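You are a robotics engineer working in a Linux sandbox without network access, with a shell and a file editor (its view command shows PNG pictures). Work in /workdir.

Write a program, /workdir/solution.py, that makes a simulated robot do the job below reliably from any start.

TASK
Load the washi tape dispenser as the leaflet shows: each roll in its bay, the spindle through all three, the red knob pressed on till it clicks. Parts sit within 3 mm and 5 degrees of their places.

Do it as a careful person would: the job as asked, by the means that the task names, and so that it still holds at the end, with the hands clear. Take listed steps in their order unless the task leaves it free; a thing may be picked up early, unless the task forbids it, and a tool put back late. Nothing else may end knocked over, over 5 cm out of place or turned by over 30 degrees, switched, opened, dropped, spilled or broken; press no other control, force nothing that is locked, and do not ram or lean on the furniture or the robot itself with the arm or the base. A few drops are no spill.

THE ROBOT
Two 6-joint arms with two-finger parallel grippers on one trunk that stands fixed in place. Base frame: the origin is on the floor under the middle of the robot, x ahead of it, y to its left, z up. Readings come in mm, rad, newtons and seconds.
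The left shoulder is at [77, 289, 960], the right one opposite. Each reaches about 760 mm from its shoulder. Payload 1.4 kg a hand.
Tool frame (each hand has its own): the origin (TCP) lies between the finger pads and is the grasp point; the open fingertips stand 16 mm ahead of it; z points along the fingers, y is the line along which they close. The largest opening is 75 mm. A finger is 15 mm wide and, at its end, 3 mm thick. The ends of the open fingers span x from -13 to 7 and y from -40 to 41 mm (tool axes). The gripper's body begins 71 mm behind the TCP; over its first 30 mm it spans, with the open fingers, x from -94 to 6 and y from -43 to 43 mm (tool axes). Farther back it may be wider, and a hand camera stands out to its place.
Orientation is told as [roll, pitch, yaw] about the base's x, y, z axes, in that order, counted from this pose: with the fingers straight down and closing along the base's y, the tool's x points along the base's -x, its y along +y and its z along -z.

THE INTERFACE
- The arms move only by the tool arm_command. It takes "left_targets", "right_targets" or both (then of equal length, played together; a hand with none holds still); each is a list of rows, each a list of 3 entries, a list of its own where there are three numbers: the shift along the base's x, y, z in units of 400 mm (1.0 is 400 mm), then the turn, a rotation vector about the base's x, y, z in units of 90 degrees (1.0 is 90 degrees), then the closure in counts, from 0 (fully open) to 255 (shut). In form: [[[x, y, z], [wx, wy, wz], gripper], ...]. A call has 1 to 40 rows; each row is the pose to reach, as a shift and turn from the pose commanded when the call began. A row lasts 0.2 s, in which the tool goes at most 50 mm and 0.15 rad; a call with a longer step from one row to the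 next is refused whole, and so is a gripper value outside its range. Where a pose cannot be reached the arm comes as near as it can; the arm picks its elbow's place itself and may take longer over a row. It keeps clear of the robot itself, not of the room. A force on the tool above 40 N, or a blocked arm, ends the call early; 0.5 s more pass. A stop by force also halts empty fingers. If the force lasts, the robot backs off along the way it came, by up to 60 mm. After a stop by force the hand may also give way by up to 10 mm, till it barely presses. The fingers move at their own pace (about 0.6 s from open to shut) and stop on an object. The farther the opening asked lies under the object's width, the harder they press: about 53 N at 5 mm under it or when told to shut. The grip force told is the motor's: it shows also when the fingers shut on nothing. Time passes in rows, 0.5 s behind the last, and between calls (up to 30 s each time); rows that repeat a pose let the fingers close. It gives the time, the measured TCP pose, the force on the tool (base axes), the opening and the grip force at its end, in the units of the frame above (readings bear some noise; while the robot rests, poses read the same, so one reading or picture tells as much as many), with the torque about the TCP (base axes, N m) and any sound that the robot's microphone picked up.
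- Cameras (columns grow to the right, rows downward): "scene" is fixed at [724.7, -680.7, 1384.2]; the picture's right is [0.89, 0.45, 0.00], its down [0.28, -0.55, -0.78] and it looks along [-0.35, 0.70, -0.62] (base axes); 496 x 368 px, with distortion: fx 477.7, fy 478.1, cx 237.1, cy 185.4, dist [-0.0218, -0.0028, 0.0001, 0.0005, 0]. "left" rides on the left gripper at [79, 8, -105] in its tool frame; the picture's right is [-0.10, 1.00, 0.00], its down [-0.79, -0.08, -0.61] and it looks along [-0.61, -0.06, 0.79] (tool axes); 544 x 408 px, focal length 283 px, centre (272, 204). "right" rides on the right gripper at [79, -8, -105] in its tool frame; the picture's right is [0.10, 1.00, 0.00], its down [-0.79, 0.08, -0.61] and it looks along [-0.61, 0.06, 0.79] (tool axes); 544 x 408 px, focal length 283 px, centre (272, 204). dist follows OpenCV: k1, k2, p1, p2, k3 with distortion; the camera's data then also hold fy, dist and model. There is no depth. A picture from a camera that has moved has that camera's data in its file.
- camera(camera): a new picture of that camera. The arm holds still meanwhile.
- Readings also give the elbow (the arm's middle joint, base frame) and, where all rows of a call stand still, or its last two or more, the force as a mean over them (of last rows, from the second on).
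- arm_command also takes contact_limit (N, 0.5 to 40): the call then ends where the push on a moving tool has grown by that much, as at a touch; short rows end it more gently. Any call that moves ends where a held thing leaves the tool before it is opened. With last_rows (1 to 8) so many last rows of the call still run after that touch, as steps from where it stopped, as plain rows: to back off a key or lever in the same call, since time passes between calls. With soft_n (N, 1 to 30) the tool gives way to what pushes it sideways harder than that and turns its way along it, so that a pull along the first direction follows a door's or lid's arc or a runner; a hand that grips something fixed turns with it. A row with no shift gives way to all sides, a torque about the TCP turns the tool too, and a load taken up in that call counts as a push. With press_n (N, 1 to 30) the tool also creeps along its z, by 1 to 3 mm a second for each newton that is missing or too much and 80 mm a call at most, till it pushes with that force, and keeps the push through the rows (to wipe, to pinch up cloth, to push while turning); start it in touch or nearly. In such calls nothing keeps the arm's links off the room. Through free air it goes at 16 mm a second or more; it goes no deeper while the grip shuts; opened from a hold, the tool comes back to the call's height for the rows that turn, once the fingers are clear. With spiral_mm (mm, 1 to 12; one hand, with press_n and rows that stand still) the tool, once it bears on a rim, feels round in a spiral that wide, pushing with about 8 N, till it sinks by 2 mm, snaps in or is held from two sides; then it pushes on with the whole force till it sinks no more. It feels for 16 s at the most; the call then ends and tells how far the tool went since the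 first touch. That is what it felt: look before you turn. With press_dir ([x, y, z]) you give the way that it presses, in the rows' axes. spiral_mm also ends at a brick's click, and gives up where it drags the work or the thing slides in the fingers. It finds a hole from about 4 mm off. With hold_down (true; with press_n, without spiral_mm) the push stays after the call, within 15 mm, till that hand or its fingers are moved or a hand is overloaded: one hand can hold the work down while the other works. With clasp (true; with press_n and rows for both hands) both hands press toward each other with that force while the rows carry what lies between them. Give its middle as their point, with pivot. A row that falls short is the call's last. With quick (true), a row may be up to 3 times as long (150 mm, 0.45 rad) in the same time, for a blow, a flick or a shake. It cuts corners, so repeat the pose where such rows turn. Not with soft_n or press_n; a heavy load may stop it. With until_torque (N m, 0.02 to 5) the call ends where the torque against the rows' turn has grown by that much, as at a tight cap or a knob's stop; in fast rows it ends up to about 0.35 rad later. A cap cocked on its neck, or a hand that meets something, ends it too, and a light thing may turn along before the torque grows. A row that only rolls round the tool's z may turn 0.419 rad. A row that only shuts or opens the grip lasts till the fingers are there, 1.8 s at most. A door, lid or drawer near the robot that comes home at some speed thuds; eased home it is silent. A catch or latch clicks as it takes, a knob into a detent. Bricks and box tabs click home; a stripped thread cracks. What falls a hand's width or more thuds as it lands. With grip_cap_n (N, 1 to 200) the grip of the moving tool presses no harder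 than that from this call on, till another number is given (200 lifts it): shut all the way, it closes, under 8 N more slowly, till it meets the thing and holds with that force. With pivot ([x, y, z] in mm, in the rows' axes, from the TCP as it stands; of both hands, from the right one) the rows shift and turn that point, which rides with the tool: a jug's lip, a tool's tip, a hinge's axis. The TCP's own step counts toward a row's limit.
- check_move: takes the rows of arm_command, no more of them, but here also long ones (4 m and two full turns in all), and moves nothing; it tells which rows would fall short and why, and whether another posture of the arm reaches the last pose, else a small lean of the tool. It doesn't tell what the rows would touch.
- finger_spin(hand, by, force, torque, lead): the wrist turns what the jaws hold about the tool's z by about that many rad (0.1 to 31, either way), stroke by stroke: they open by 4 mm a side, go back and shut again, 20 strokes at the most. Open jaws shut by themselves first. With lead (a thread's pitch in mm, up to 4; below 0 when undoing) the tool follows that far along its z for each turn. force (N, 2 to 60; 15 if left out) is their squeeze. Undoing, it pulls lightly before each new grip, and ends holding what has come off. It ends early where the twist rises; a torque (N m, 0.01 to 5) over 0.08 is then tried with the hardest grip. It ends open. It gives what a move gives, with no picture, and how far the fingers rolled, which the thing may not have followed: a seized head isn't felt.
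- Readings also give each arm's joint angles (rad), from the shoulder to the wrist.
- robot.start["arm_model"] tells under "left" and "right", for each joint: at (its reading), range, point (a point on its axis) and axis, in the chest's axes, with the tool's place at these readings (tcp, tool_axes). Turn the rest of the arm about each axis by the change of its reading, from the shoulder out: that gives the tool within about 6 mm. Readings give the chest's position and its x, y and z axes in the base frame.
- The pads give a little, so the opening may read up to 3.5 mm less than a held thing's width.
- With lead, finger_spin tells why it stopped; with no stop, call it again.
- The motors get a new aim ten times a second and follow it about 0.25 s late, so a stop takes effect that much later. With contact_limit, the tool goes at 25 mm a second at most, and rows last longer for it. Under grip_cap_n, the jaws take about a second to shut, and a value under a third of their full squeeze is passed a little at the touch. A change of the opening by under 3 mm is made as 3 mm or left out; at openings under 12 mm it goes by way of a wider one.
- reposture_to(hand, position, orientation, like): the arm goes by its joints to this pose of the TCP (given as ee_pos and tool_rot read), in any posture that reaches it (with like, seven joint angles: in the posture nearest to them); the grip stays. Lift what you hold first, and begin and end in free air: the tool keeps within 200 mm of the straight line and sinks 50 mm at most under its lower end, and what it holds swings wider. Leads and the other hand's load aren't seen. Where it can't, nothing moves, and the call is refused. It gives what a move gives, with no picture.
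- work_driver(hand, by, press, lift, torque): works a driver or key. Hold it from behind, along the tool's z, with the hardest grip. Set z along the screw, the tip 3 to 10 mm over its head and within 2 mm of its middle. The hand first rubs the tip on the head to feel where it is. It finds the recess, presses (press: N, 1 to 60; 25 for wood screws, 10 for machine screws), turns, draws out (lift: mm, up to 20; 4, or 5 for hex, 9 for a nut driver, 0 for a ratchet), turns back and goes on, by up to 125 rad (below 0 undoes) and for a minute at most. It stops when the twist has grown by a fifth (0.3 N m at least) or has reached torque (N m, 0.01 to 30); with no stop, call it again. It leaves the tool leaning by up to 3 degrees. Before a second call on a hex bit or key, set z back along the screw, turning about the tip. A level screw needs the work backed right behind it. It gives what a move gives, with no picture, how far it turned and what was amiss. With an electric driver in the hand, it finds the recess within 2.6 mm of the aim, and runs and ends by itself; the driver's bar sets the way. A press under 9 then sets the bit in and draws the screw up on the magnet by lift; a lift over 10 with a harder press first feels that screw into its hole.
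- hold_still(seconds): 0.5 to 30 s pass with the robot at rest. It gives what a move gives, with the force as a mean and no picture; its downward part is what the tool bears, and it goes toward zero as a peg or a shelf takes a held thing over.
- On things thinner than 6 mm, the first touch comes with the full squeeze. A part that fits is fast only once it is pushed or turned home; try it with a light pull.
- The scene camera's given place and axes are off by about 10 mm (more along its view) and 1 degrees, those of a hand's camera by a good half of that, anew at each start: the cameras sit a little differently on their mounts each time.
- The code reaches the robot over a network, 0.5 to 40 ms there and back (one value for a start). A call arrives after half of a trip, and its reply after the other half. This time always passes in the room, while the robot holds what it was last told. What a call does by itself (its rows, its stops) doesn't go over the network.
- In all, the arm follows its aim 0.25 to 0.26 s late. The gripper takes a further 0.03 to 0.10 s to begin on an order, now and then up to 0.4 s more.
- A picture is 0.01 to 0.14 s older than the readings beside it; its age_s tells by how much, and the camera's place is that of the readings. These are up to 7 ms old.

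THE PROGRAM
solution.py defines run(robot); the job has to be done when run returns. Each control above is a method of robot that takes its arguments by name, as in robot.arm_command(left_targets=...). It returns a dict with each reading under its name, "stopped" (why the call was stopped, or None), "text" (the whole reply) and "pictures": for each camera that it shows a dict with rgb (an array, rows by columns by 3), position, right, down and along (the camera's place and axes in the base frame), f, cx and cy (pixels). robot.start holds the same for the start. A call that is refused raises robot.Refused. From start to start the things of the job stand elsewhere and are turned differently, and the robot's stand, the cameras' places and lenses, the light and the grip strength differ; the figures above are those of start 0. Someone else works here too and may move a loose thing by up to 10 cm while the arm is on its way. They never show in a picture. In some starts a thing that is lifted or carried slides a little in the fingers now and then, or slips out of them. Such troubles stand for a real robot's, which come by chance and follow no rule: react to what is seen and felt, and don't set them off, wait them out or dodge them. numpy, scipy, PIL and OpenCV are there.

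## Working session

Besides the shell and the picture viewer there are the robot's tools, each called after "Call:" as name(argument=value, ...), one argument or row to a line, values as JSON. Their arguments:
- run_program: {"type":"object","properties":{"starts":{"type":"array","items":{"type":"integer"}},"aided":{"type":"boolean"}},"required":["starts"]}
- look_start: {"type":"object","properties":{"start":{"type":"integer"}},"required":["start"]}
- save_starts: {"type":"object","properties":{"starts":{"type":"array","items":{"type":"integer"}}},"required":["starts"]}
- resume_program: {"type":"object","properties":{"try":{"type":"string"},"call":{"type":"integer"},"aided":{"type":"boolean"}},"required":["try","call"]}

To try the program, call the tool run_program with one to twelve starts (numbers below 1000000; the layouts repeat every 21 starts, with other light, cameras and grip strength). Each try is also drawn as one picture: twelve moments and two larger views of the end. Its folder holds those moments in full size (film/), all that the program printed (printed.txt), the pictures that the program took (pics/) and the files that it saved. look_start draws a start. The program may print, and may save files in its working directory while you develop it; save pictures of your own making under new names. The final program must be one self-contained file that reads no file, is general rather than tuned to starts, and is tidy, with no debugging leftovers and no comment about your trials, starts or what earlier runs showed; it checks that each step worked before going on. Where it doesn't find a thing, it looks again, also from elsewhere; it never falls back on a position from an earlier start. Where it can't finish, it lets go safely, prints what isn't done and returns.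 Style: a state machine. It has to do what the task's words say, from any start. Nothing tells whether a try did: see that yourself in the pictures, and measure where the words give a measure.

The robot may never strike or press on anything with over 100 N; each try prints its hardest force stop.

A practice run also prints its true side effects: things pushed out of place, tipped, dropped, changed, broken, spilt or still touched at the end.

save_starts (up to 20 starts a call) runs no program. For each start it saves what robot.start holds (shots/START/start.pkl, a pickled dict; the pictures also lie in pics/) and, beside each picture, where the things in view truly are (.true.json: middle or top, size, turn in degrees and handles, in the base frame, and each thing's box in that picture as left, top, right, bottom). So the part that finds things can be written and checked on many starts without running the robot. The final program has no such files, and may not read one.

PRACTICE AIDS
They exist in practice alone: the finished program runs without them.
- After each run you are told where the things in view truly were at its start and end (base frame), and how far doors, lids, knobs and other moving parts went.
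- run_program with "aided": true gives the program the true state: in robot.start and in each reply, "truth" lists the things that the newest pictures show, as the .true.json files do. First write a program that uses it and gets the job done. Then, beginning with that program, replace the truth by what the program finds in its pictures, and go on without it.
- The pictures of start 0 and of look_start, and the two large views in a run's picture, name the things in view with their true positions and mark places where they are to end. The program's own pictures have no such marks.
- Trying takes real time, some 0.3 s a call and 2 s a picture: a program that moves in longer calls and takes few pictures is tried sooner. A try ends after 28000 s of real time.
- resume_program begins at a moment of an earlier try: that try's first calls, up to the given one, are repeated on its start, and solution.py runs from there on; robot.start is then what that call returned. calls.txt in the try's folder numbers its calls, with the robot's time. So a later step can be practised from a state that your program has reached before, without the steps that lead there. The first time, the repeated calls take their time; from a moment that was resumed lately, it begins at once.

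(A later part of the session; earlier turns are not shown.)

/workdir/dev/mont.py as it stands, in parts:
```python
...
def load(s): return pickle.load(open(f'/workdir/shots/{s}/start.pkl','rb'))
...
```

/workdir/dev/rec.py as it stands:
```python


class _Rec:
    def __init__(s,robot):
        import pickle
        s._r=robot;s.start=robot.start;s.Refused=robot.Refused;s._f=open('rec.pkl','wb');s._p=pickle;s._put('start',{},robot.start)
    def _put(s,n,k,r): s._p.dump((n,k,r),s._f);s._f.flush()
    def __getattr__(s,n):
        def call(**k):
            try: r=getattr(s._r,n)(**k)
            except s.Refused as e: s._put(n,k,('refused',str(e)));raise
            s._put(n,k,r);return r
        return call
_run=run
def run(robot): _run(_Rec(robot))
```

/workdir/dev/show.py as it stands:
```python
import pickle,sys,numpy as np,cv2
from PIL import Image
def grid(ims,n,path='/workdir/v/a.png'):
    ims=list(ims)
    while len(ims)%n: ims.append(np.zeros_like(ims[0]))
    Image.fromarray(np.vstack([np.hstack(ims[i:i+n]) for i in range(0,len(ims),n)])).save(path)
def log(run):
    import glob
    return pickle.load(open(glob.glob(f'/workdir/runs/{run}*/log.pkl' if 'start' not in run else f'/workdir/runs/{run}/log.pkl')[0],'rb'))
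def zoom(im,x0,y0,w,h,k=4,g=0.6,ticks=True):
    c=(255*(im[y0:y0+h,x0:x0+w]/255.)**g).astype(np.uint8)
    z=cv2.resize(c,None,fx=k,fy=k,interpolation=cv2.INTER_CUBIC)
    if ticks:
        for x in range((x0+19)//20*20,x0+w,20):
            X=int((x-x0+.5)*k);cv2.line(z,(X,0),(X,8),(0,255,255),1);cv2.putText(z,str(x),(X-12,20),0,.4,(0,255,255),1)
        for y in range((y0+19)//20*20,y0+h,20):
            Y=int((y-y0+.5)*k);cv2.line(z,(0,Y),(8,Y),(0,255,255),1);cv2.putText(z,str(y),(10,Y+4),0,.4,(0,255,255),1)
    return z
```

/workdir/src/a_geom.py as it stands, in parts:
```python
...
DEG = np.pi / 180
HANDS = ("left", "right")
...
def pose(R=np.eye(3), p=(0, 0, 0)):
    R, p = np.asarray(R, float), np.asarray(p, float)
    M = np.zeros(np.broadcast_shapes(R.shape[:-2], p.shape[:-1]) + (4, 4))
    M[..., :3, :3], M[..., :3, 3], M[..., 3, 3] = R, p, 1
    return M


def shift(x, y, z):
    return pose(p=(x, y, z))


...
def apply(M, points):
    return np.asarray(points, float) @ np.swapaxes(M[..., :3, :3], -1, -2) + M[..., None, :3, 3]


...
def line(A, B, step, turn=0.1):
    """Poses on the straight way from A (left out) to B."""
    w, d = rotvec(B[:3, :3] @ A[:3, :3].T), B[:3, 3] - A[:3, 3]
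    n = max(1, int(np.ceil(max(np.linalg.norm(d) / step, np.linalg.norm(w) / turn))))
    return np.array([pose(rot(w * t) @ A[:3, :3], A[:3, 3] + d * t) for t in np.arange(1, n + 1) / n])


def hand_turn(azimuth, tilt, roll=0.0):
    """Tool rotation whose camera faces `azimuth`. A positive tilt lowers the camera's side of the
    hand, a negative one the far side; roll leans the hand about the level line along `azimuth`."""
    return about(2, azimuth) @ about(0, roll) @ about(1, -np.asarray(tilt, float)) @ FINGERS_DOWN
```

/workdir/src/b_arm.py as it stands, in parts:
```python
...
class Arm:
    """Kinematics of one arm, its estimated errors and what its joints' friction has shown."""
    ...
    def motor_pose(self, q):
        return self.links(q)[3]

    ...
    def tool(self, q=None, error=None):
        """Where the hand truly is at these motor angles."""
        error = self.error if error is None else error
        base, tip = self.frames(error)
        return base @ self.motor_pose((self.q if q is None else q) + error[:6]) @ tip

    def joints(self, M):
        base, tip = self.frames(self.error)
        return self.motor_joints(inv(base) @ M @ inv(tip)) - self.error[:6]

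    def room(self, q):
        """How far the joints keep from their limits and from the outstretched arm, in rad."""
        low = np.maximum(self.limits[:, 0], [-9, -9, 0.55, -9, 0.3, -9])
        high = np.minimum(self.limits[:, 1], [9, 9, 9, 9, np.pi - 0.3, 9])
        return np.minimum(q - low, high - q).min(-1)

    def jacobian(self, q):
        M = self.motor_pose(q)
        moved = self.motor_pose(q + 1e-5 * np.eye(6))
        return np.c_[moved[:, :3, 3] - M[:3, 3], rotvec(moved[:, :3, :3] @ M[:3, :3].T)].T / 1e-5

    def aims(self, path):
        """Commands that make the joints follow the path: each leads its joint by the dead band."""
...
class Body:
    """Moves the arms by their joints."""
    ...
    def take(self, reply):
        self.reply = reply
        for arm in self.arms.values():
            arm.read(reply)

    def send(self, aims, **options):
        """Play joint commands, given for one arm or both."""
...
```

View /workdir/v/a.png

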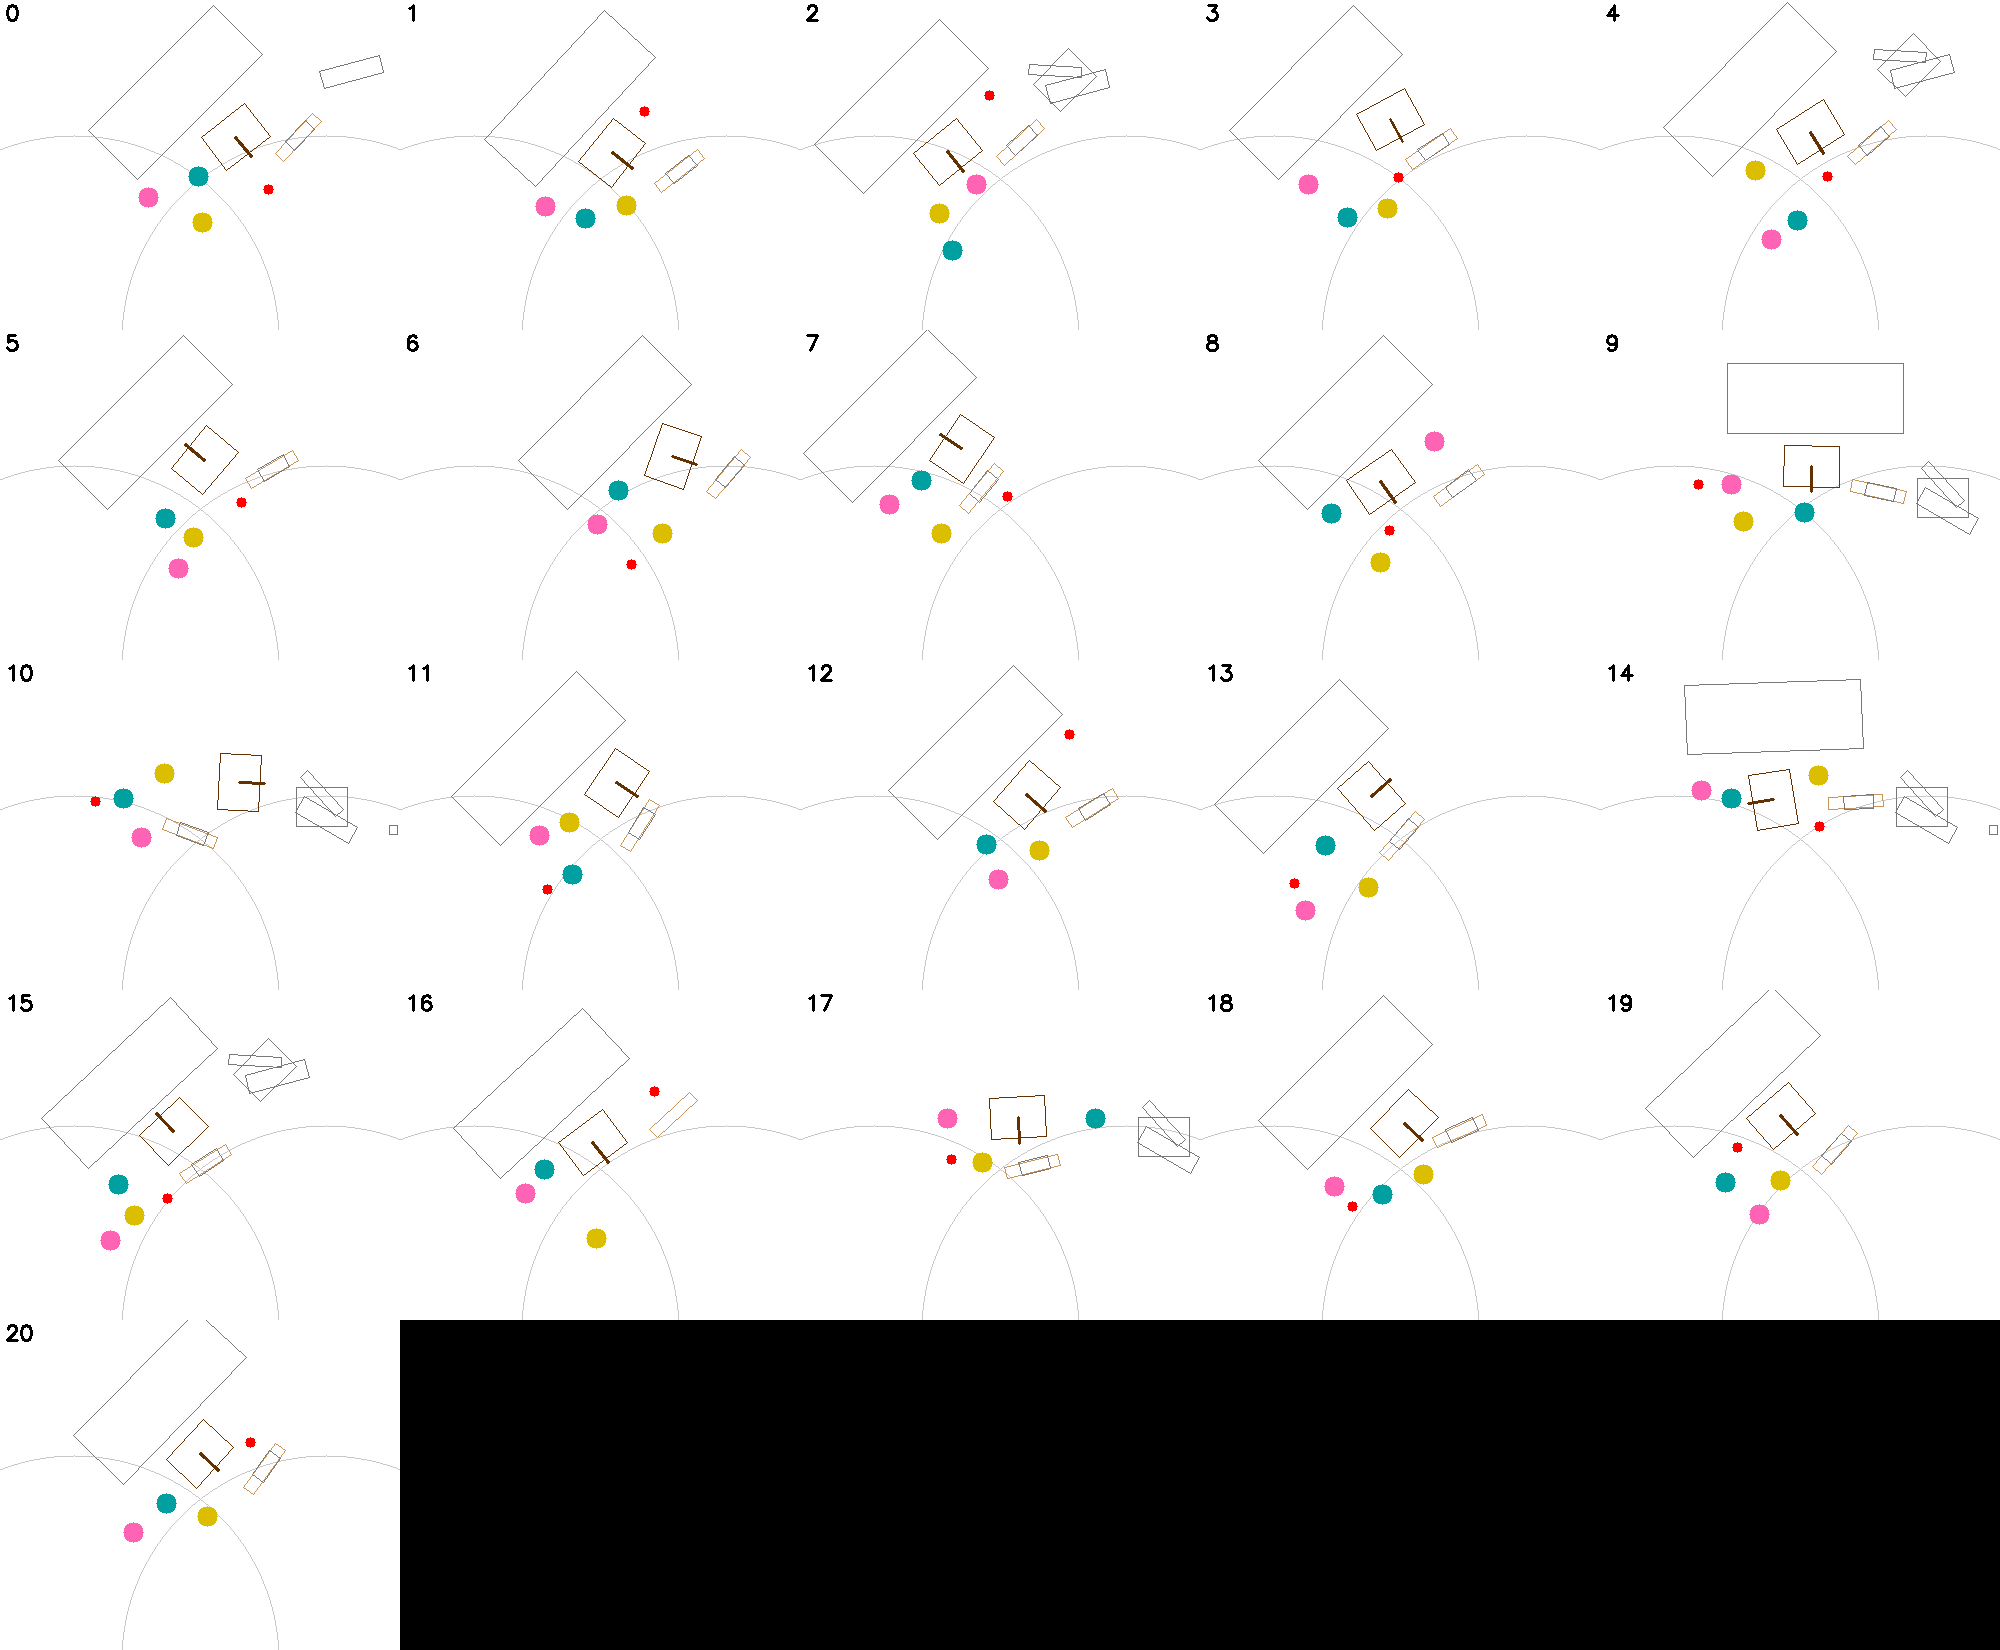

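```bash
cd /workdir; cat > dev/t1.py <<'E'
def run(robot):
    np.set_printoptions(precision=1,suppress=True,linewidth=200)
    b=Body(robot);rng=np.random.default_rng(0)
    a=b.arms['right'];r=b.arms['left']
    b.send({r:[r.joints(pose(hand_turn(0,0),[280,330,1000]))]})
    def go(q,n=1,dw=0):
        q0=a.q.copy();path=[q0+(q-q0)*t for t in np.arange(1,n+1)/n]
        A=a.aims(path);b.send({a:A+[A[-1]]*dw})
        return q0
    G=pose(hand_turn(45*DEG,57*DEG),[440,-20,890])
    q=a.joints(G);go(q,20)
    print('err',(a.q-q)*1e3,a.tool()[:3,3]-G[:3,3])
    for i in range(4):
        q0=a.q.copy();b.take(robot.hold_still(seconds=2));print('creep',(a.q-q0)*1e3)
    for i in range(30):
        d=rng.normal(size=3)*[1,3,8][i%3];q=a.joints(shift(*d)@G)
        q0=go(q,1+(i%3==2)*2,i//15*2)
        print('want',(q-q0)*1e3,'got',(a.q-q0)*1e3,'lead',(a.aim-a.q)*1e3,a.tool()[:3,3]-G[:3,3]-d)
    b.send({a:[a.q+a.slack.mean(0)]})
    for i in range(2):
        q0=a.q.copy();b.take(robot.hold_still(seconds=2));print('creep',(a.q-q0)*1e3)
    for az,tilt,roll in[(30,45,0),(30,0,40),(30,0,-30),(-60,30,0)]:
        G=pose(hand_turn(az*DEG,tilt*DEG,roll*DEG),[390,-30,860]);go(a.joints(G),15)
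        a.closure=255;b.send({a:[a.aim]})
        G[2,3]=775;go(a.joints(G),10);print('room',a.room(a.joints(G)))
        try:
          for z in range(765,670,-10):
            G[2,3]=z;b.send({a:[a.joints(G)]*2});J=a.jacobian(a.q);J[:3]/=1000
            tq=J.T@np.r_[a.force,b.reply['right_wrist_torque']]
            print('z',z,a.tool()[:3,3],'F',a.force,'dq',(a.aim-a.q)*1e3,'tq',np.round(tq*10),'K',-tq/(a.aim-a.q))
            if np.linalg.norm(a.force)>25: break
        except Stopped as e: print(e)
        G[2,3]=860;b.send({a:list(a.joints(line(a.motor_pose(a.aim),G,15)))})
E
cat src/a_geom.py src/b_arm.py dev/t1.py dev/rec.py > solution.py
```

```text
(no output)
```

Call:
run_program(
  starts=[16],
  aided=true,
)

```text
start 16: the program ran to its end; ended at 122 s after 87 calls; force stops 0; side effects: none; picture: runs/006_start16/film.png
truly, at the start (base frame, mm): dispenser stand middle [508.0, 17.0, 772.0], turned -53.0 degrees; teal washi roll middle [445.0, 131.0, 750.0], turned -125.0 degrees; pink washi roll middle [386.0, 177.0, 748.0], turned -131.0 degrees; yellow washi roll middle [280.0, 9.0, 753.0], turned 57.0 degrees; spindle middle [574.0, -175.0, 764.0], turned -47.0 degrees; red end knob middle [629.0, -130.0, 749.0], turned 56.0 degrees; dispenser leaflet middle [625.0, 139.0, 880.0], turned -47.0 degrees
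truly, at the end (base frame, mm): dispenser stand middle [509.0, 17.0, 772.0], turned -53.0 degrees; teal washi roll middle [445.0, 131.0, 750.0], turned -125.0 degrees; pink washi roll middle [386.0, 177.0, 748.0], turned -131.0 degrees; yellow washi roll middle [280.0, 9.0, 753.0], turned 57.0 degrees; spindle middle [574.0, -175.0, 764.0], turned -47.0 degrees; red end knob middle [629.0, -130.0, 749.0], turned 56.0 degrees; spindle rest middle [578.0, -180.0, 752.0], turned -47.0 degrees; dispenser leaflet middle [625.0, 139.0, 880.0], turned -47.0 degrees; roller rest middle [716.0, -260.0, 754.0], turned -45.0 degrees; plain fluted roller middle [738.0, -238.0, 767.0], turned 87.0 degrees; red-wheeled roller middle [701.0, -291.0, 767.0], turned 105.0 degrees
 -11.   3.  10.   2.  -1.] K [-204.5   33.2  -18.6   28.9  -68.6  -43.4]
z 725 [392.5 -26.2 751.5] F [-3.  -0.9  7.4] dq [ -4.1  46.9  17.9 -54.5  -7.1   0. ] tq [  5. -25.  -4.  11.   2.  -1.] K [ 118.9   52.9   22.5   20.6   29.3 2646.7]
z 715 [392.6 -26.2 750.9] F [-4.5 -0.5  9.9] dq [ -7.8  62.5  21.2 -78.1 -17.2   2.9] tq [ 10. -34.  -6.  14.   2.  -0.] K [127.   54.3  30.   18.3  11.4  15.8]
z 705 [392.1 -26.  749.8] F [-5.4 -0.2 13.6] dq [-14.4  78.4  19.6 -98.6 -31.2   7.5] tq [ 14. -48. -11.  18.   3.  -1.] K [96.  61.2 55.8 18.4 10.7 19.6]
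z 695 [392.1 -25.9 749.2] F [-5.1 -1.4 15.7] dq [ -17.9   90.7   28.2 -128.3  -40.1    9.6] tq [  9. -55. -12.  22.   7.  -2.] K [49.3 60.3 41.6 17.  16.5 24.6]
z 685 [391.8 -25.6 748.3] F [-6.5  0.3 18.9] dq [ -23.3  102.7   34.7 -156.6  -51.9   11.4] tq [ 19. -69. -19.  23.   6.  -2.] K [79.7 67.5 53.7 14.7 11.5 18.2]
z 675 [391.9 -25.7 747.5] F [-6.6  1.5 22.1] dq [ -26.7  112.1   46.1 -189.4  -61.1   17.3] tq [ 23. -84. -26.  25.   8.  -2.] K [85.5 74.8 55.7 12.9 13.4 14.2]
room 0.1857862007894855
z 765 [390.1 -28.5 770.3] F [-1.4 -1.4  0.7] dq [ -1.3   9.6   6.3 -13.6   3.1  -5.9] tq [-1.  1.  6.  5.  0. -1.] K [-72.7 -11.8 -93.9  37.7  -6.9 -14.3]
z 755 [391.2 -27.2 760.8] F [-0.2  0.   1.2] dq [ -2.1   9.6   8.9 -11.2   1.7  -6. ] tq [ 0. -5. -2.  1.  0.  0.] K [ 20.9  48.9  22.    4.6 -10.8   0.7]
z 745 [392.5 -26.1 757.2] F [-1.6 -0.5  5.5] dq [ -1.5  21.8  14.9 -24.1   2.3  -4.7] tq [  3. -20.  -6.   5.   1.  -1.] K [185.3  89.5  38.   18.9 -33.4 -16.4]
z 735 [392.7 -25.8 756.3] F [-1.5 -0.6  7.7] dq [ -1.8  41.2  18.9 -47.    2.2  -5.5] tq [  2. -29. -10.   5.   2.  -0.] K [109.   69.4  53.1  10.6 -88.1  -8.5]
z 725 [392.6 -25.9 755.9] F [-4.4 -2.1 12.5] dq [ -4.2  63.5  18.  -68.   -4.2  -3. ] tq [  5. -41.  -8.  14.   3.  -2.] K [110.2  65.3  43.8  20.1  59.8 -58.9]
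z 715 [392.5 -25.6 755. ] F [-4.6 -2.3 14.9] dq [ -7.1  80.9  24.1 -94.4 -10.6   5.4] tq [  5. -51. -12.  15.   3.  -2.] K [64.7 63.1 49.6 15.4 28.  34.2]
z 705 [392.4 -25.3 754.2] F [-5.3 -1.9 20.1] dq [ -12.8   97.9   29.8 -122.5  -23.8    6.4] tq [  7. -71. -21.  17.   5.  -2.] K [57.6 72.9 70.1 13.7 20.1 27.5]
z 695 [392.5 -25.  753.5] F [-6.8 -1.7 23.1] dq [ -13.8  113.5   40.5 -154.9  -26.3   16.2] tq [ 13. -82. -23.  20.   4.  -3.] K [91.6 72.1 57.7 12.8 15.7 17.2]
z 685 [392.4 -24.9 752.5] F [-7.2 -0.6 28.2] dq [ -17.4  130.2   46.  -184.4  -34.9   17.8] tq [  17. -103.  -34.   21.    5.   -2.] K [96.6 79.2 74.8 11.3 15.1 13.8]
```

```bash
cd /workdir; cat runs/006_start16/printed.txt | cut -c1-220
```

```text
err [2.9 3.6 6.7 1.7 0.9 3.7] [-3.1 -0.4 -4.4]
creep [ 2.4  0.2 -0.   1.6  2.2  1.1]
creep [ 0.2  0.2  0.7 -0.9  0.1  0.1]
creep [ 0.1 -0.2  1.3 -1.1  0.1  0. ]
creep [ 0.2 -0.  -0.7  2.7  0.4 -0.2]
want [-6.3 -5.3 -9.1 -1.3 -4.1 -5. ] got [-5.5 -5.7 -7.2 -6.7 -6.6 -7. ] lead [ -5.7 -14.6 -14.8  -4.6  -4.5  -5. ] [-0.1  0.7  0.5]
want [-4.5 -2.9  0.3  6.9 -0.6 -0.1] got [-6.7 -9.2 -1.5  0.8 -3.4  0.2] lead [ -2.8  -8.7 -13.4  16.1  -4.2  -5.3] [2.  0.6 4.6]
want [  7.9  65.7 -48.6  -3.5   7.5   2.8] got [  8.7  69.3 -43.  -11.1   9.6   7. ] lead [  4.2  11.4 -18.7  -2.4   4.9   2.8] [-0.8 -0.3 -2.5]
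want [ -1.7 -62.9  49.9  11.4  -2.8  -4.7] got [ -5.7 -60.6  52.1  11.9  -3.6  -9.7] lead [ -1.1 -17.3  10.8   9.5  -6.2  -2. ] [ 0.4 -2.1 -1.9]
want [ 12.8  -7.9  24.9 -22.8   8.2   9.9] got [ 15.4 -10.5  25.6 -16.5  13.2  14.2] lead [  2.4 -12.4  12.3 -16.3   2.    2.8] [-1.2 -0.1 -0.3]
want [-13.1  -4.2   2.2  -1.4 -13.8 -10.1] got [-14.5  -6.5   3.2   3.6 -13.1 -15.1] lead [ -3.6 -12.7  11.9 -15.   -7.7  -2. ] [-0.2 -1.3 -0.3]
want [  4.3  22.5 -41.   14.4   1.7   6.6] got [  6.8  27.4 -45.4  15.2   7.2   8.6] lead [ 2.5 10.1 -8.6  9.2  1.5  5.1] [ 0.6  0.9 -0.8]
want [-15.2  -3.3  -4.1   7.3 -16.   -9.1] got [-15.   -3.   -6.4   6.1 -15.9  -8.2] lead [ -5.2 -15.3 -10.7  11.3  -7.2  -7.9] [0.7 0.6 0.9]
want [  1.4  30.1  -5.4 -21.6   1.2   0. ] got [  5.   34.2 -10.6 -16.2   7.   -1.8] lead [  1.4  10.9  -7.8 -15.4   1.2  -6.1] [ 0.1  0.8 -1. ]
want [  6.  -43.2  29.4   8.6   2.2   7.2] got [  8.3 -43.1  30.6  16.4   2.    5. ] lead [  2.8 -15.1  11.9   2.2   7.2   9.2] [-2.  -0.1 -1.8]
want [  0.7  -4.3   8.2 -13.3   2.6   3.9] got [  4.2  -7.6  13.5 -13.9   8.5   7.4] lead [  1.5 -11.7   7.8  -9.3   1.    3.4] [-1.6 -0.1 -0.4]
want [ -9.4  19.  -43.7  24.  -10.9  -6.9] got [-11.2  24.8 -48.2  29.6 -10.4 -11.5] lead [-3.3  9.1 -8.5  4.4 -7.5 -2.3] [ 0.8 -0.8 -1.9]
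want [  5.1 -17.4  30.9 -20.7   2.4   6.5] got [  6.2 -18.7  37.3 -19.4   8.   10.7] lead [  3.9 -13.7   6.7 -11.3   1.3   2.8] [-1.6 -1.4 -2.1]
want [-17.5  -0.5 -23.   18.7 -19.3 -13.4] got [-19.3  -1.4 -24.1  20.9 -22.5 -14.2] lead [ -3.1 -14.1 -12.    7.9  -3.8  -6.2] [ 0.2 -0.3  0.5]
want [ 15.5  41.2 -43.    0.2  14.6   8.5] got [ 16.8  47.2 -42.    4.1  16.5  13.2] lead [  3.7   9.1 -14.    3.7   5.    2.3] [-1.5 -0.4 -3.8]
want [  4.6 -43.7  52.8 -20.5   3.   -1.4] got [  5.5 -44.1  51.1 -11.4   3.1  -2.9] lead [  4.1 -14.6  14.7 -19.1   6.8  -5.5] [-1.  -0.3 -0.8]
want [ -4.   22.3 -24.4  -4.5  -2.7  -0.2] got [ -5.6  24.8 -26.7  -3.   -1.9  -3.3] lead [ -3.4  12.5 -10.7 -11.6  -7.9  -2.2] [ 0.9 -0.6 -0.6]
want [ 16.  -60.3  61.   -3.8  11.2  11.2] got [ 15.1 -61.1  64.8  -3.3   6.4   9.3] lead [  5.8 -14.1   9.3 -10.5  11.7   8.8] [-1.2 -0.5 -1.1]
want [-11.5  36.  -27.7 -10.6  -5.5  -5. ] got [-14.5  41.6 -33.   -5.   -5.1  -7.5] lead [ -1.9   9.4  -7.7 -15.6  -7.4  -4.6] [ 1.3 -1.1 -1.5]
want [-11.3   2.5   5.8 -12.8 -12.4  -5.6] got [-15.8   8.2  13.3 -18.5 -17.1  -8.7] lead [-0.5  9.3  5.5 -4.3 -2.2 -4. ] [-0.8 -2.2 -4.3]
want [ -0.7 -69.8  -0.   62.7   0.4   0.1] got [ -4.  -68.2  -1.6  70.2  -2.7  -1.2] lead [ -1.5 -16.5   7.1   2.5   0.4  -2.8] [-0.1 -1.3 -1.3]
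want [ 21.6  58.2  -8.2 -59.2  18.3  11.5] got [ 20.7  64.4 -11.5 -58.   16.7  16.1] lead [  5.8   8.8  -9.6 -11.2   8.6   2.4] [ 0.3  0.3 -1.7]
want [  1.1   8.9 -28.5  15.5   1.8  -4.4] got [  1.6  13.5 -27.8  15.2   0.9 -10.8] lead [  4.5  10.4 -13.7  10.2   7.9  -0.6] [-0.5 -0.2 -2.3]
want [ 27.  -79.7  84.  -11.7  23.9  21.7] got [ 28.4 -79.1  82.8  -6.2  24.6  22.5] lead [  3.7 -15.6  14.2 -15.5   6.3   6.2] [-0.8  0.1 -0.8]
want [-33.7  56.5 -58.2  -0.3 -27.7 -18.9] got [-35.6  61.1 -61.4 -11.9 -29.5 -20.1] lead [-3.1 10.4 -9.8 -3.5 -5.2 -5.8] [2.6 0.9 1.2]
want [  6.4 -22.8  23.3   9.2   5.5   3.8] got [  4.8 -19.8  25.4   9.3   3.4   1.1] lead [  6.6 -18.   10.9   9.9   9.2   9.6] [-0.4 -0.9 -2.1]
want [ 35.8  44.7 -60.8   8.1  30.7  21.7] got [ 33.7  49.3 -63.3  11.6  23.5  20.5] lead [  7.2  10.4 -10.5   6.5  14.2   8.2] [-0.2 -0.  -1.7]
want [-33.4 -30.8  51.3 -23.  -22.5 -18.7] got [-34.2 -29.6  53.9 -17.9 -21.9 -20.3] lead [ -4.2 -16.2  10.4 -15.2  -7.7  -5.3] [-1.2 -1.4 -2.4]
want [ 11.  -12.7  -0.7   3.5   7.9   7.4] got [ 14.8 -13.3  -2.9   9.7  12.6   9.7] lead [  1.3 -14.4 -10.8   3.8   2.3   4.7] [-0.9  0.7 -0. ]
want [-43.7  -2.5 -52.3  55.3 -38.  -24.7] got [-46.4  -3.9 -55.9  57.6 -42.4 -24.9] lead [ -2.3 -13.6  -9.4   7.7  -2.6  -6.8] [ 0.9 -0.1  1.7]
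creep [0. 0. 0. 0. 0. 0.]
creep [0. 0. 0. 0. 0. 0.]
room 0.7724481169903523
z 765 [388.4 -31.8 766.4] F [-1.2 -2.1  1.5] dq [ -1.9  10.4  -1.6 -18.3  -6.2   1.2] tq [-3. -2.  6.  3.  2. -1.] K [-184.    16.1  353.5   14.    25.1   54. ]
z 755 [390.2 -30.5 759.8] F [-1.7 -1.   6. ] dq [ -1.5  17.8  -0.3 -17.9  -6.7   1.3] tq [  1. -20.  -7.  -4.   0.   0.] K [   70.1   114.1 -2574.5   -23.1     5.3   -22.6]
z 745 [389.9 -30.7 758.8] F [-8.6 -5.9 14.6] dq [ -2.7  52.3  -3.8 -48.3  -9.7   0.5] tq [  4. -37.   7.   3.   1.  -0.] K [139.2  70.1 190.6   5.3   8.3  92.3]
z 735 [390.8 -31.3 757.7] F [-14.7  -8.4  24.8] dq [ -4.8  85.1  -5.6 -78.8 -20.3   4.1] tq [ 12. -64.   8.   2.   0.  -1.] K [247.8  75.6 150.4   2.9   0.1  14.3]
room 0.5754557466352785
z 765 [390.  -29.7 770.1] F [-1.8 -0.2  0.8] dq [-0.7 15.4 -6.7 -2.8 -1.7 -5.8] tq [ 4.  0.  5.  4. -2.  1.] K [601.2  -3.   67.8 152.7 -98.1  10.7]
z 755 [389.4 -29.6 759.8] F [-0.5 -0.5  0.1] dq [-1.5 15.5 -8.8 -2.1 -1.8 -6.8] tq [-0.  1.  2.  2.  0.  0.] K [-32.9  -7.2  24.9  74.7   8.5   3.4]
z 745 [389.6 -28.9 756.5] F [-1.7 -0.9  2.8] dq [ -1.6  28.   -6.  -17.9   2.2  -6.6] tq [ 2. -8.  1.  5. -2. -0.] K [147.6  27.1  22.4  27.9 108.8  -0. ]
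z 735 [389.2 -28.6 755.7] F [-4.2 -2.8  5.7] dq [  4.8  35.9   4.6 -50.3  25.3  -9.4] tq [  2. -12.   7.  13.  -4.   2.] K [ -41.5   34.2 -154.9   26.2   17.1   17.4]
z 725 [389.  -28.7 754.9] F [-2.6 -3.6  8.7] dq [  9.6  51.1   5.5 -74.3  40.8  -9.7] tq [ -5. -26.  -1.  13.  -7.   2.] K [52.1 51.3 19.7 17.3 16.  21.4]
z 715 [389.4 -28.9 754.1] F [-7.8 -6.8 14. ] dq [  12.1   67.9    8.2 -100.    47.3   -5.7] tq [ -7. -46.  -1.  16.  -7.  -0.] K [55.8 68.1 18.3 16.2 14.1 -3.6]
z 705 [389.3 -29.  754. ] F [-8.9 -9.1 17. ] dq [  13.7   86.6    9.6 -128.5   53.7   -0.2] tq [-13. -58.  -4.  18.  -6.  -1.] K [  98.    66.9   40.5   14.    11.6 -479.5]
z 695 [389.1 -29.  754.2] F [-10.2  -9.7  20.6] dq [  16.7  104.3   10.9 -158.2   66.7    9.4] tq [-14. -73.  -9.  19.  -9.  -1.] K [83.7 70.3 84.2 12.  13.  12.5]
z 685 [388.9 -28.4 755. ] F [-12.  -11.3  25. ] dq [  18.8  120.9   15.4 -191.5   79.7   12.4] tq [-15. -89. -12.  23. -11.  -2.] K [80.5 73.7 77.9 12.1 13.6 13.1]
room 0.33131380982823244
z 765 [390.2 -28.4 769.9] F [ 1.1  1.4 -0.3] dq [-1.3  8.4  5.7 -9.5  2.3 -0.6] tq [ 2. -2. -5. -4.  0.  0.] K [126.4  23.   78.9 -40.7 -13.4  50.2]
z 755 [391.7 -26.8 762.3] F [-0.8 -1.9  1.8] dq [ -0.6   9.6  15.8 -14.8   3.5  -1.8] tq [-4. -3.  3.  6.  2. -1.] K [-634.    32.1  -20.7   40.7  -54.6  -61.6]
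z 745 [392.  -26.9 753.5] F [-2.1 -1.1  2.6] dq [ -0.   12.4  15.3 -16.8   3.4  -1.2] tq [ 2. -6.  2.  6.  0.  0.] K [3726.7   51.8  -13.7   38.1   -0.6   10.8]
z 735 [392.1 -26.4 752.8] F [-2.3 -2.3  4.2] dq [ -0.8  32.   15.1 -34.7   2.9  -2.1] tq [ -2. -11.   3.  10.   2.  -1.] K [-204.5   33.2  -18.6   28.9  -68.6  -43.4]
z 725 [392.5 -26.2 751.5] F [-3.  -0.9  7.4] dq [ -4.1  46.9  17.9 -54.5  -7.1   0. ] tq [  5. -25.  -4.  11.   2.  -1.] K [ 118.9   52.9   22.5   20.6   29.3 2646.7]
z 715 [392.6 -26.2 750.9] F [-4.5 -0.5  9.9] dq [ -7.8  62.5  21.2 -78.1 -17.2   2.9] tq [ 10. -34.  -6.  14.   2.  -0.] K [127.   54.3  30.   18.3  11.4  15.8]
z 705 [392.1 -26.  749.8] F [-5.4 -0.2 13.6] dq [-14.4  78.4  19.6 -98.6 -31.2   7.5] tq [ 14. -48. -11.  18.   3.  -1.] K [96.  61.2 55.8 18.4 10.7 19.6]
z 695 [392.1 -25.9 749.2] F [-5.1 -1.4 15.7] dq [ -17.9   90.7   28.2 -128.3  -40.1    9.6] tq [  9. -55. -12.  22.   7.  -2.] K [49.3 60.3 41.6 17.  16.5 24.6]
z 685 [391.8 -25.6 748.3] F [-6.5  0.3 18.9] dq [ -23.3  102.7   34.7 -156.6  -51.9   11.4] tq [ 19. -69. -19.  23.   6.  -2.] K [79.7 67.5 53.7 14.7 11.5 18.2]
z 675 [391.9 -25.7 747.5] F [-6.6  1.5 22.1] dq [ -26.7  112.1   46.1 -189.4  -61.1   17.3] tq [ 23. -84. -26.  25.   8.  -2.] K [85.5 74.8 55.7 12.9 13.4 14.2]
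room 0.1857862007894855
z 765 [390.1 -28.5 770.3] F [-1.4 -1.4  0.7] dq [ -1.3   9.6   6.3 -13.6   3.1  -5.9] tq [-1.  1.  6.  5.  0. -1.] K [-72.7 -11.8 -93.9  37.7  -6.9 -14.3]
z 755 [391.2 -27.2 760.8] F [-0.2  0.   1.2] dq [ -2.1   9.6   8.9 -11.2   1.7  -6. ] tq [ 0. -5. -2.  1.  0.  0.] K [ 20.9  48.9  22.    4.6 -10.8   0.7]
z 745 [392.5 -26.1 757.2] F [-1.6 -0.5  5.5] dq [ -1.5  21.8  14.9 -24.1   2.3  -4.7] tq [  3. -20.  -6.   5.   1.  -1.] K [185.3  89.5  38.   18.9 -33.4 -16.4]
z 735 [392.7 -25.8 756.3] F [-1.5 -0.6  7.7] dq [ -1.8  41.2  18.9 -47.    2.2  -5.5] tq [  2. -29. -10.   5.   2.  -0.] K [109.   69.4  53.1  10.6 -88.1  -8.5]
z 725 [392.6 -25.9 755.9] F [-4.4 -2.1 12.5] dq [ -4.2  63.5  18.  -68.   -4.2  -3. ] tq [  5. -41.  -8.  14.   3.  -2.] K [110.2  65.3  43.8  20.1  59.8 -58.9]
z 715 [392.5 -25.6 755. ] F [-4.6 -2.3 14.9] dq [ -7.1  80.9  24.1 -94.4 -10.6   5.4] tq [  5. -51. -12.  15.   3.  -2.] K [64.7 63.1 49.6 15.4 28.  34.2]
z 705 [392.4 -25.3 754.2] F [-5.3 -1.9 20.1] dq [ -12.8   97.9   29.8 -122.5  -23.8    6.4] tq [  7. -71. -21.  17.   5.  -2.] K [57.6 72.9 70.1 13.7 20.1 27.5]
z 695 [392.5 -25.  753.5] F [-6.8 -1.7 23.1] dq [ -13.8  113.5   40.5 -154.9  -26.3   16.2] tq [ 13. -82. -23.  20.   4.  -3.] K [91.6 72.1 57.7 12.8 15.7 17.2]
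z 685 [392.4 -24.9 752.5] F [-7.2 -0.6 28.2] dq [ -17.4  130.2   46.  -184.4  -34.9   17.8] tq [  17. -103.  -34.   21.    5.   -2.] K [96.6 79.2 74.8 11.3 15.1 13.8]
```

View /workdir/runs/006_start16/film.png

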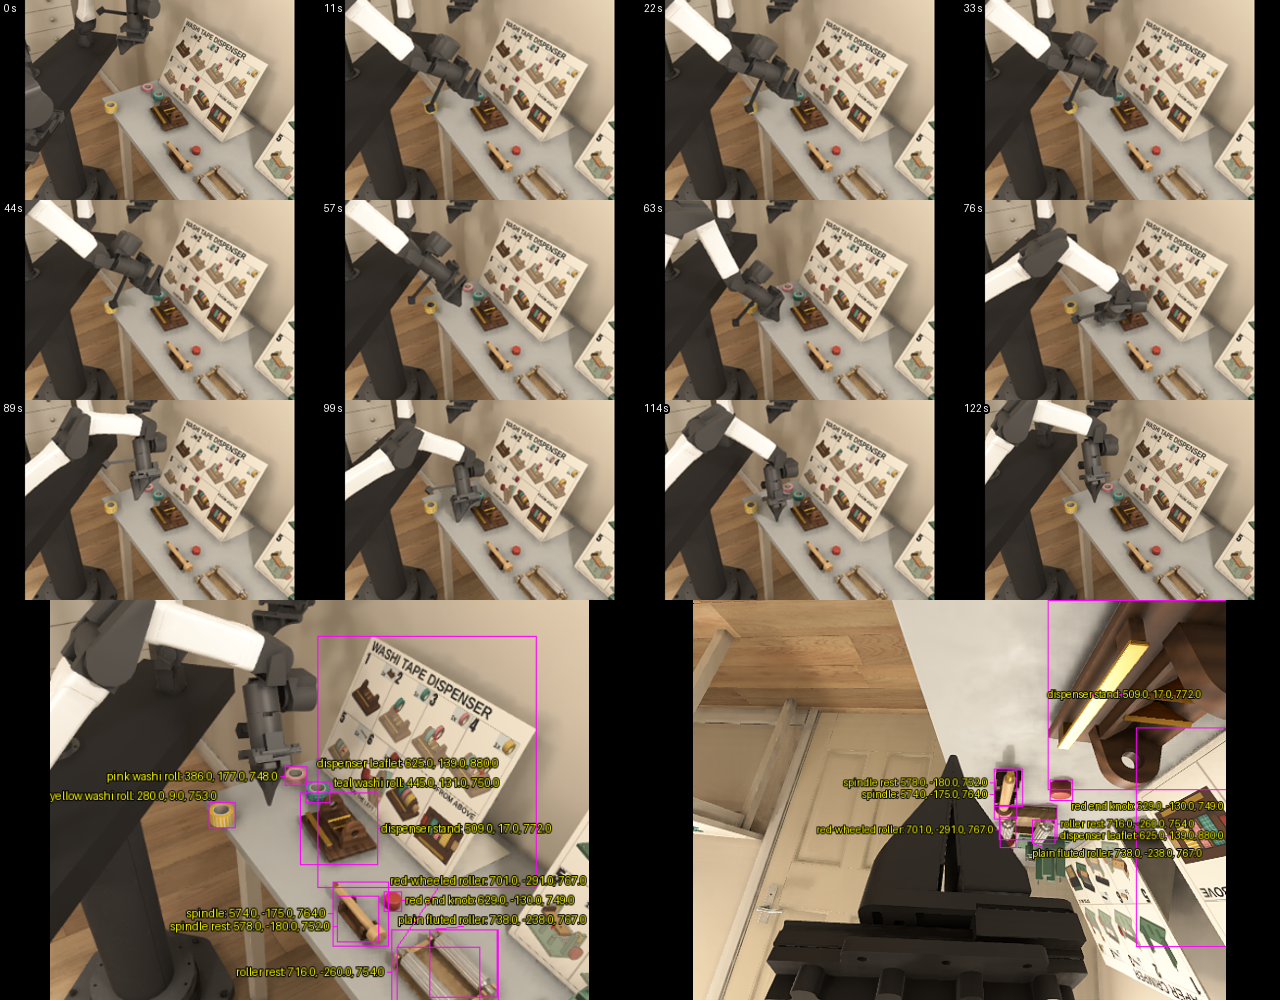

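```bash
cd /workdir/dev
python3 -c "
from show import *
import cv2;print(cv2.__version__, hasattr(cv2,'SIFT_create'))
L=log('004_start0');print([(i,t,c) for i,(t,c,r) in enumerate(L)])
grid([cv2.putText(np.ascontiguousarray(r['pictures'][c]['rgb'][::-1,::-1]),str(i),(5,25),0,.8,(0,255,0),2) for i,(t,c,r) in enumerate(L) if c!='scene'][-12:],4)"
```

```text
4.12.0 True
[(0, 'stand', 'left'), (1, 'stand', 'left'), (2, 'stand', 'left'), (3, 'teal', 'left'), (4, 'pink', 'left'), (5, 'yellow', 'left'), (6, 'stand', 'right'), (7, 'stand', 'right'), (8, 'stand', 'right'), (9, 'stand', 'right'), (10, 'stand', 'right'), (11, 'knob', 'right'), (12, 'spindle', 'right'), (13, 'spindle', 'right'), (14, 'spindle', 'right')]
```

View /workdir/v/a.png

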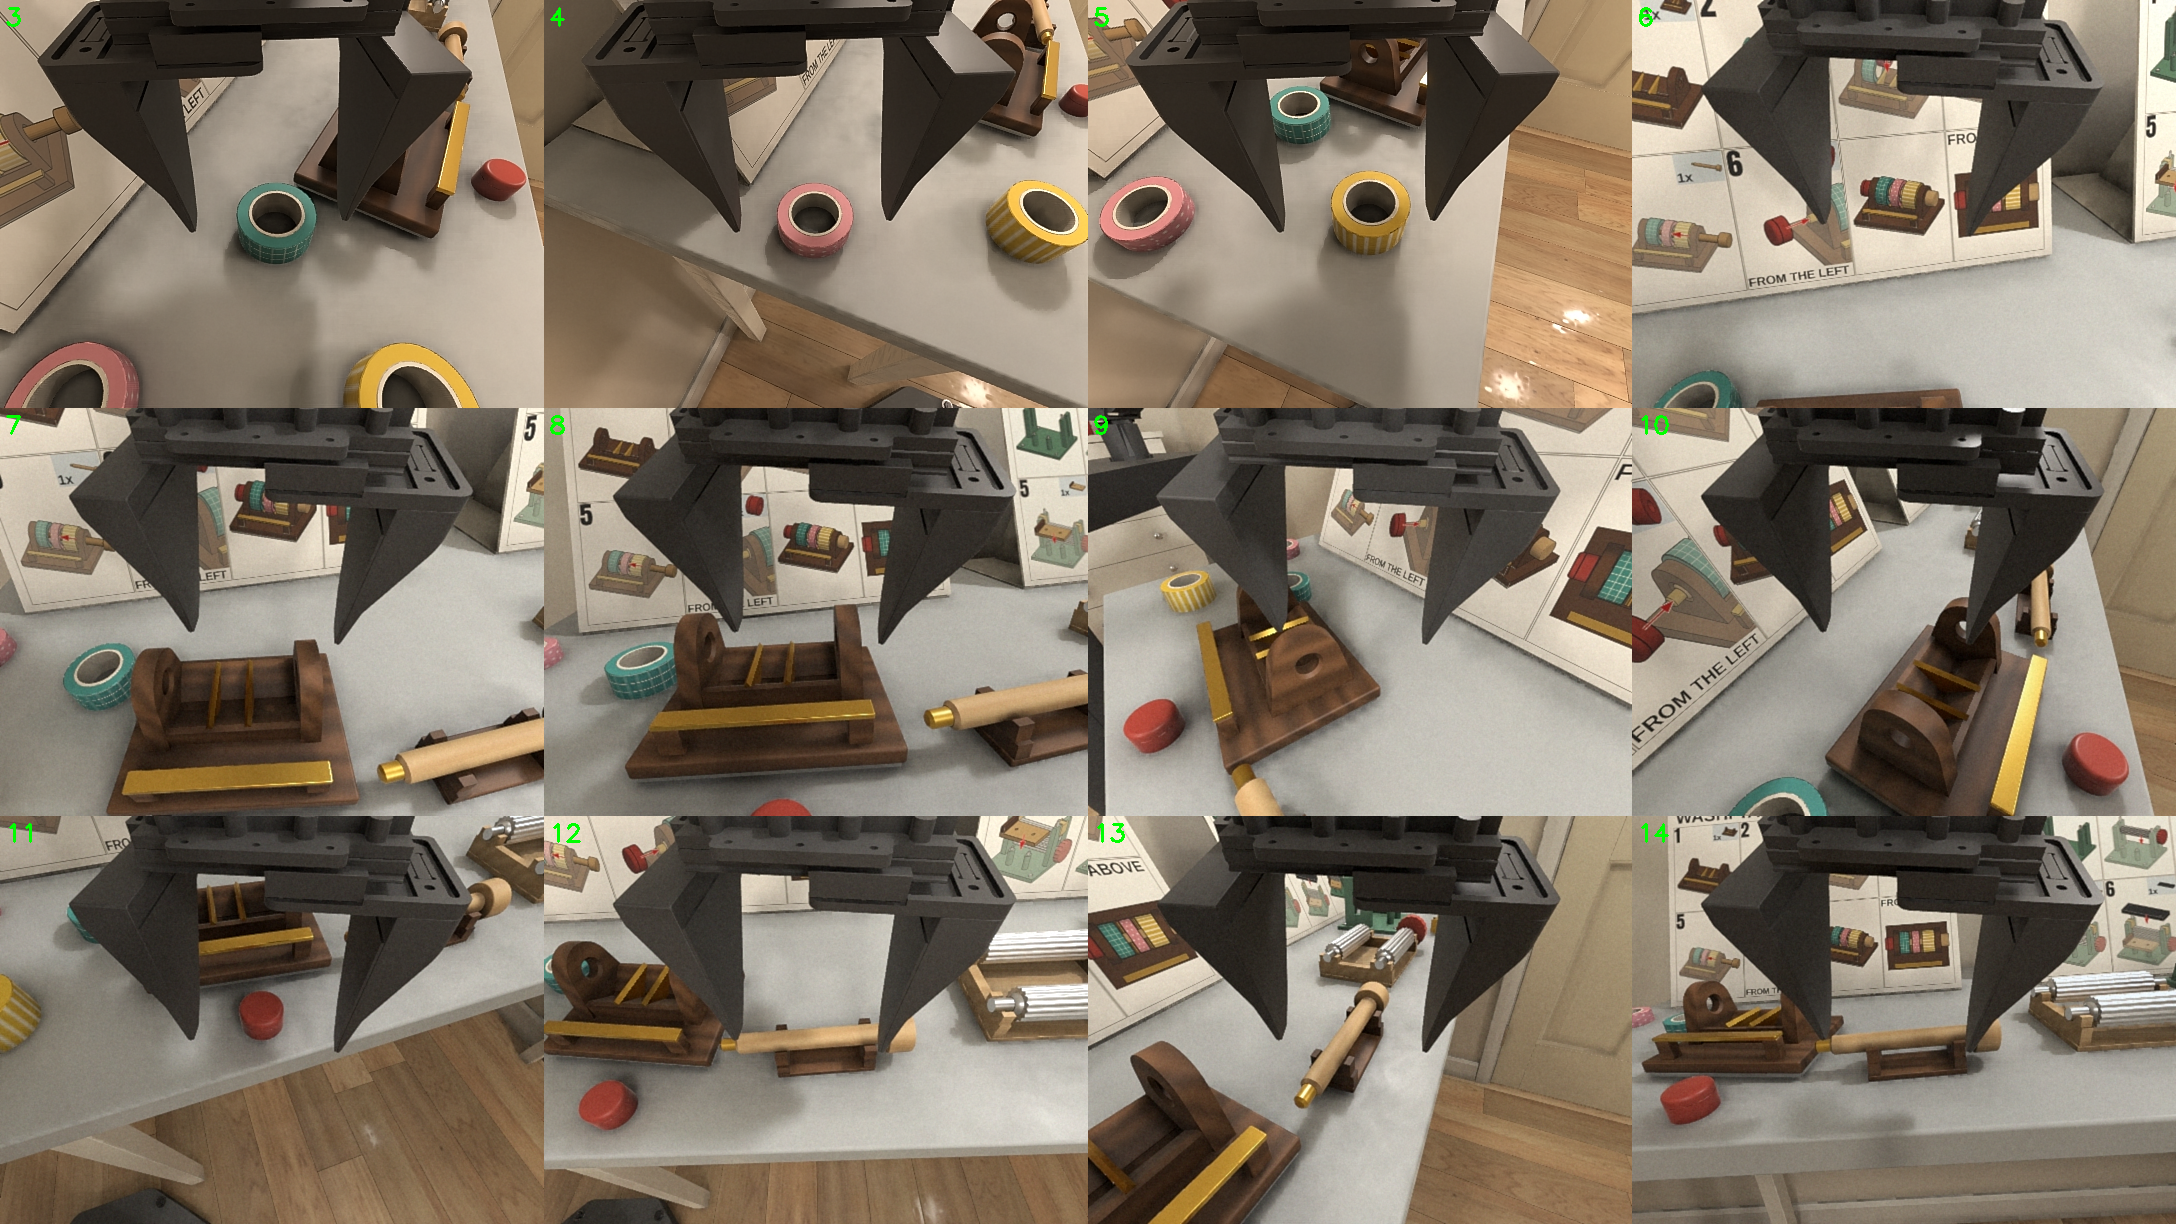

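```bash
cd /workdir; cat > dev/t2.py <<'E'
def survey_poses(arm):
    s=arm.side
    return [pose(hand_turn(-s*az*DEG,t*DEG),[x,s*y,z]) for az,t,x,y,z in[(8,0,300,130,1010),(8,24,350,140,1030),(8,46,340,150,1050)]]
def run(robot):
    b=Body(robot)
    for k in range(3):
        b.send({a:a.aims([a.q+(a.joints(survey_poses(a)[k])-a.q)*t for t in np.arange(1,9)/8]) for a in b.arms.values()})
        b.send({a:[a.q+a.slack.mean(0)] for a in b.arms.values()})
        for h in HANDS: robot.camera(camera=h)
E
cat src/a_geom.py src/b_arm.py dev/t2.py > /tmp/x.py; cat >> /tmp/x.py <<'E'
import pickle
st=pickle.load(open('/workdir/shots/0/start.pkl','rb'))
for h in HANDS:
    a=Arm(st,h)
    for M in survey_poses(a): print(a.joints(M).round(2),a.room(a.joints(M)),apply(M,[[79,0,-105]]))
print(a.limits,a.offset,a.base,a.shoulder,a.upper,a.fore,a.neck)
E
python3 /tmp/x.py; cat src/a_geom.py src/b_arm.py dev/t2.py dev/rec.py > solution.py
```

```text
[0.56 0.24 1.43 1.47 1.57 0.42] 0.06926373499136473 [[ 221.76882257  140.99467498 1115.        ]]
[0.54 0.04 1.6  1.12 1.73 0.37] 0.41766243061459263 [[ 236.24054066  155.98784937 1093.79007825]]
[ 0.62 -0.32  1.97  0.75  1.91  0.35] 0.7839640625017632 [[ 210.86043811  168.14938182 1066.11128467]]
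[0.56 0.25 1.43 1.47 1.57 0.42] 0.06892688248179435 [[ 221.76882257 -140.99467498 1115.        ]]
[0.54 0.04 1.6  1.12 1.73 0.37] 0.4174727837572403 [[ 236.24054066 -155.98784937 1093.79007825]]
[ 0.62 -0.32  1.97  0.75  1.91  0.35] 0.7839734030523762 [[ 210.86043811 -168.14938182 1066.11128467]]
[[-2.58309  3.01942]
 [-1.53589  2.05949]
 [ 0.03491  3.05433]
 [-1.53589  1.53589]
 [ 0.03491  3.10669]
 [-2.05949  2.05949]] [ 4.39823837e+01 -4.61529531e-02  1.66275812e+02] [  59.84  -300.112  959.9  ] 20.017236250640746 263.98325745968054 252.25181624293256 74.01324193968314
```

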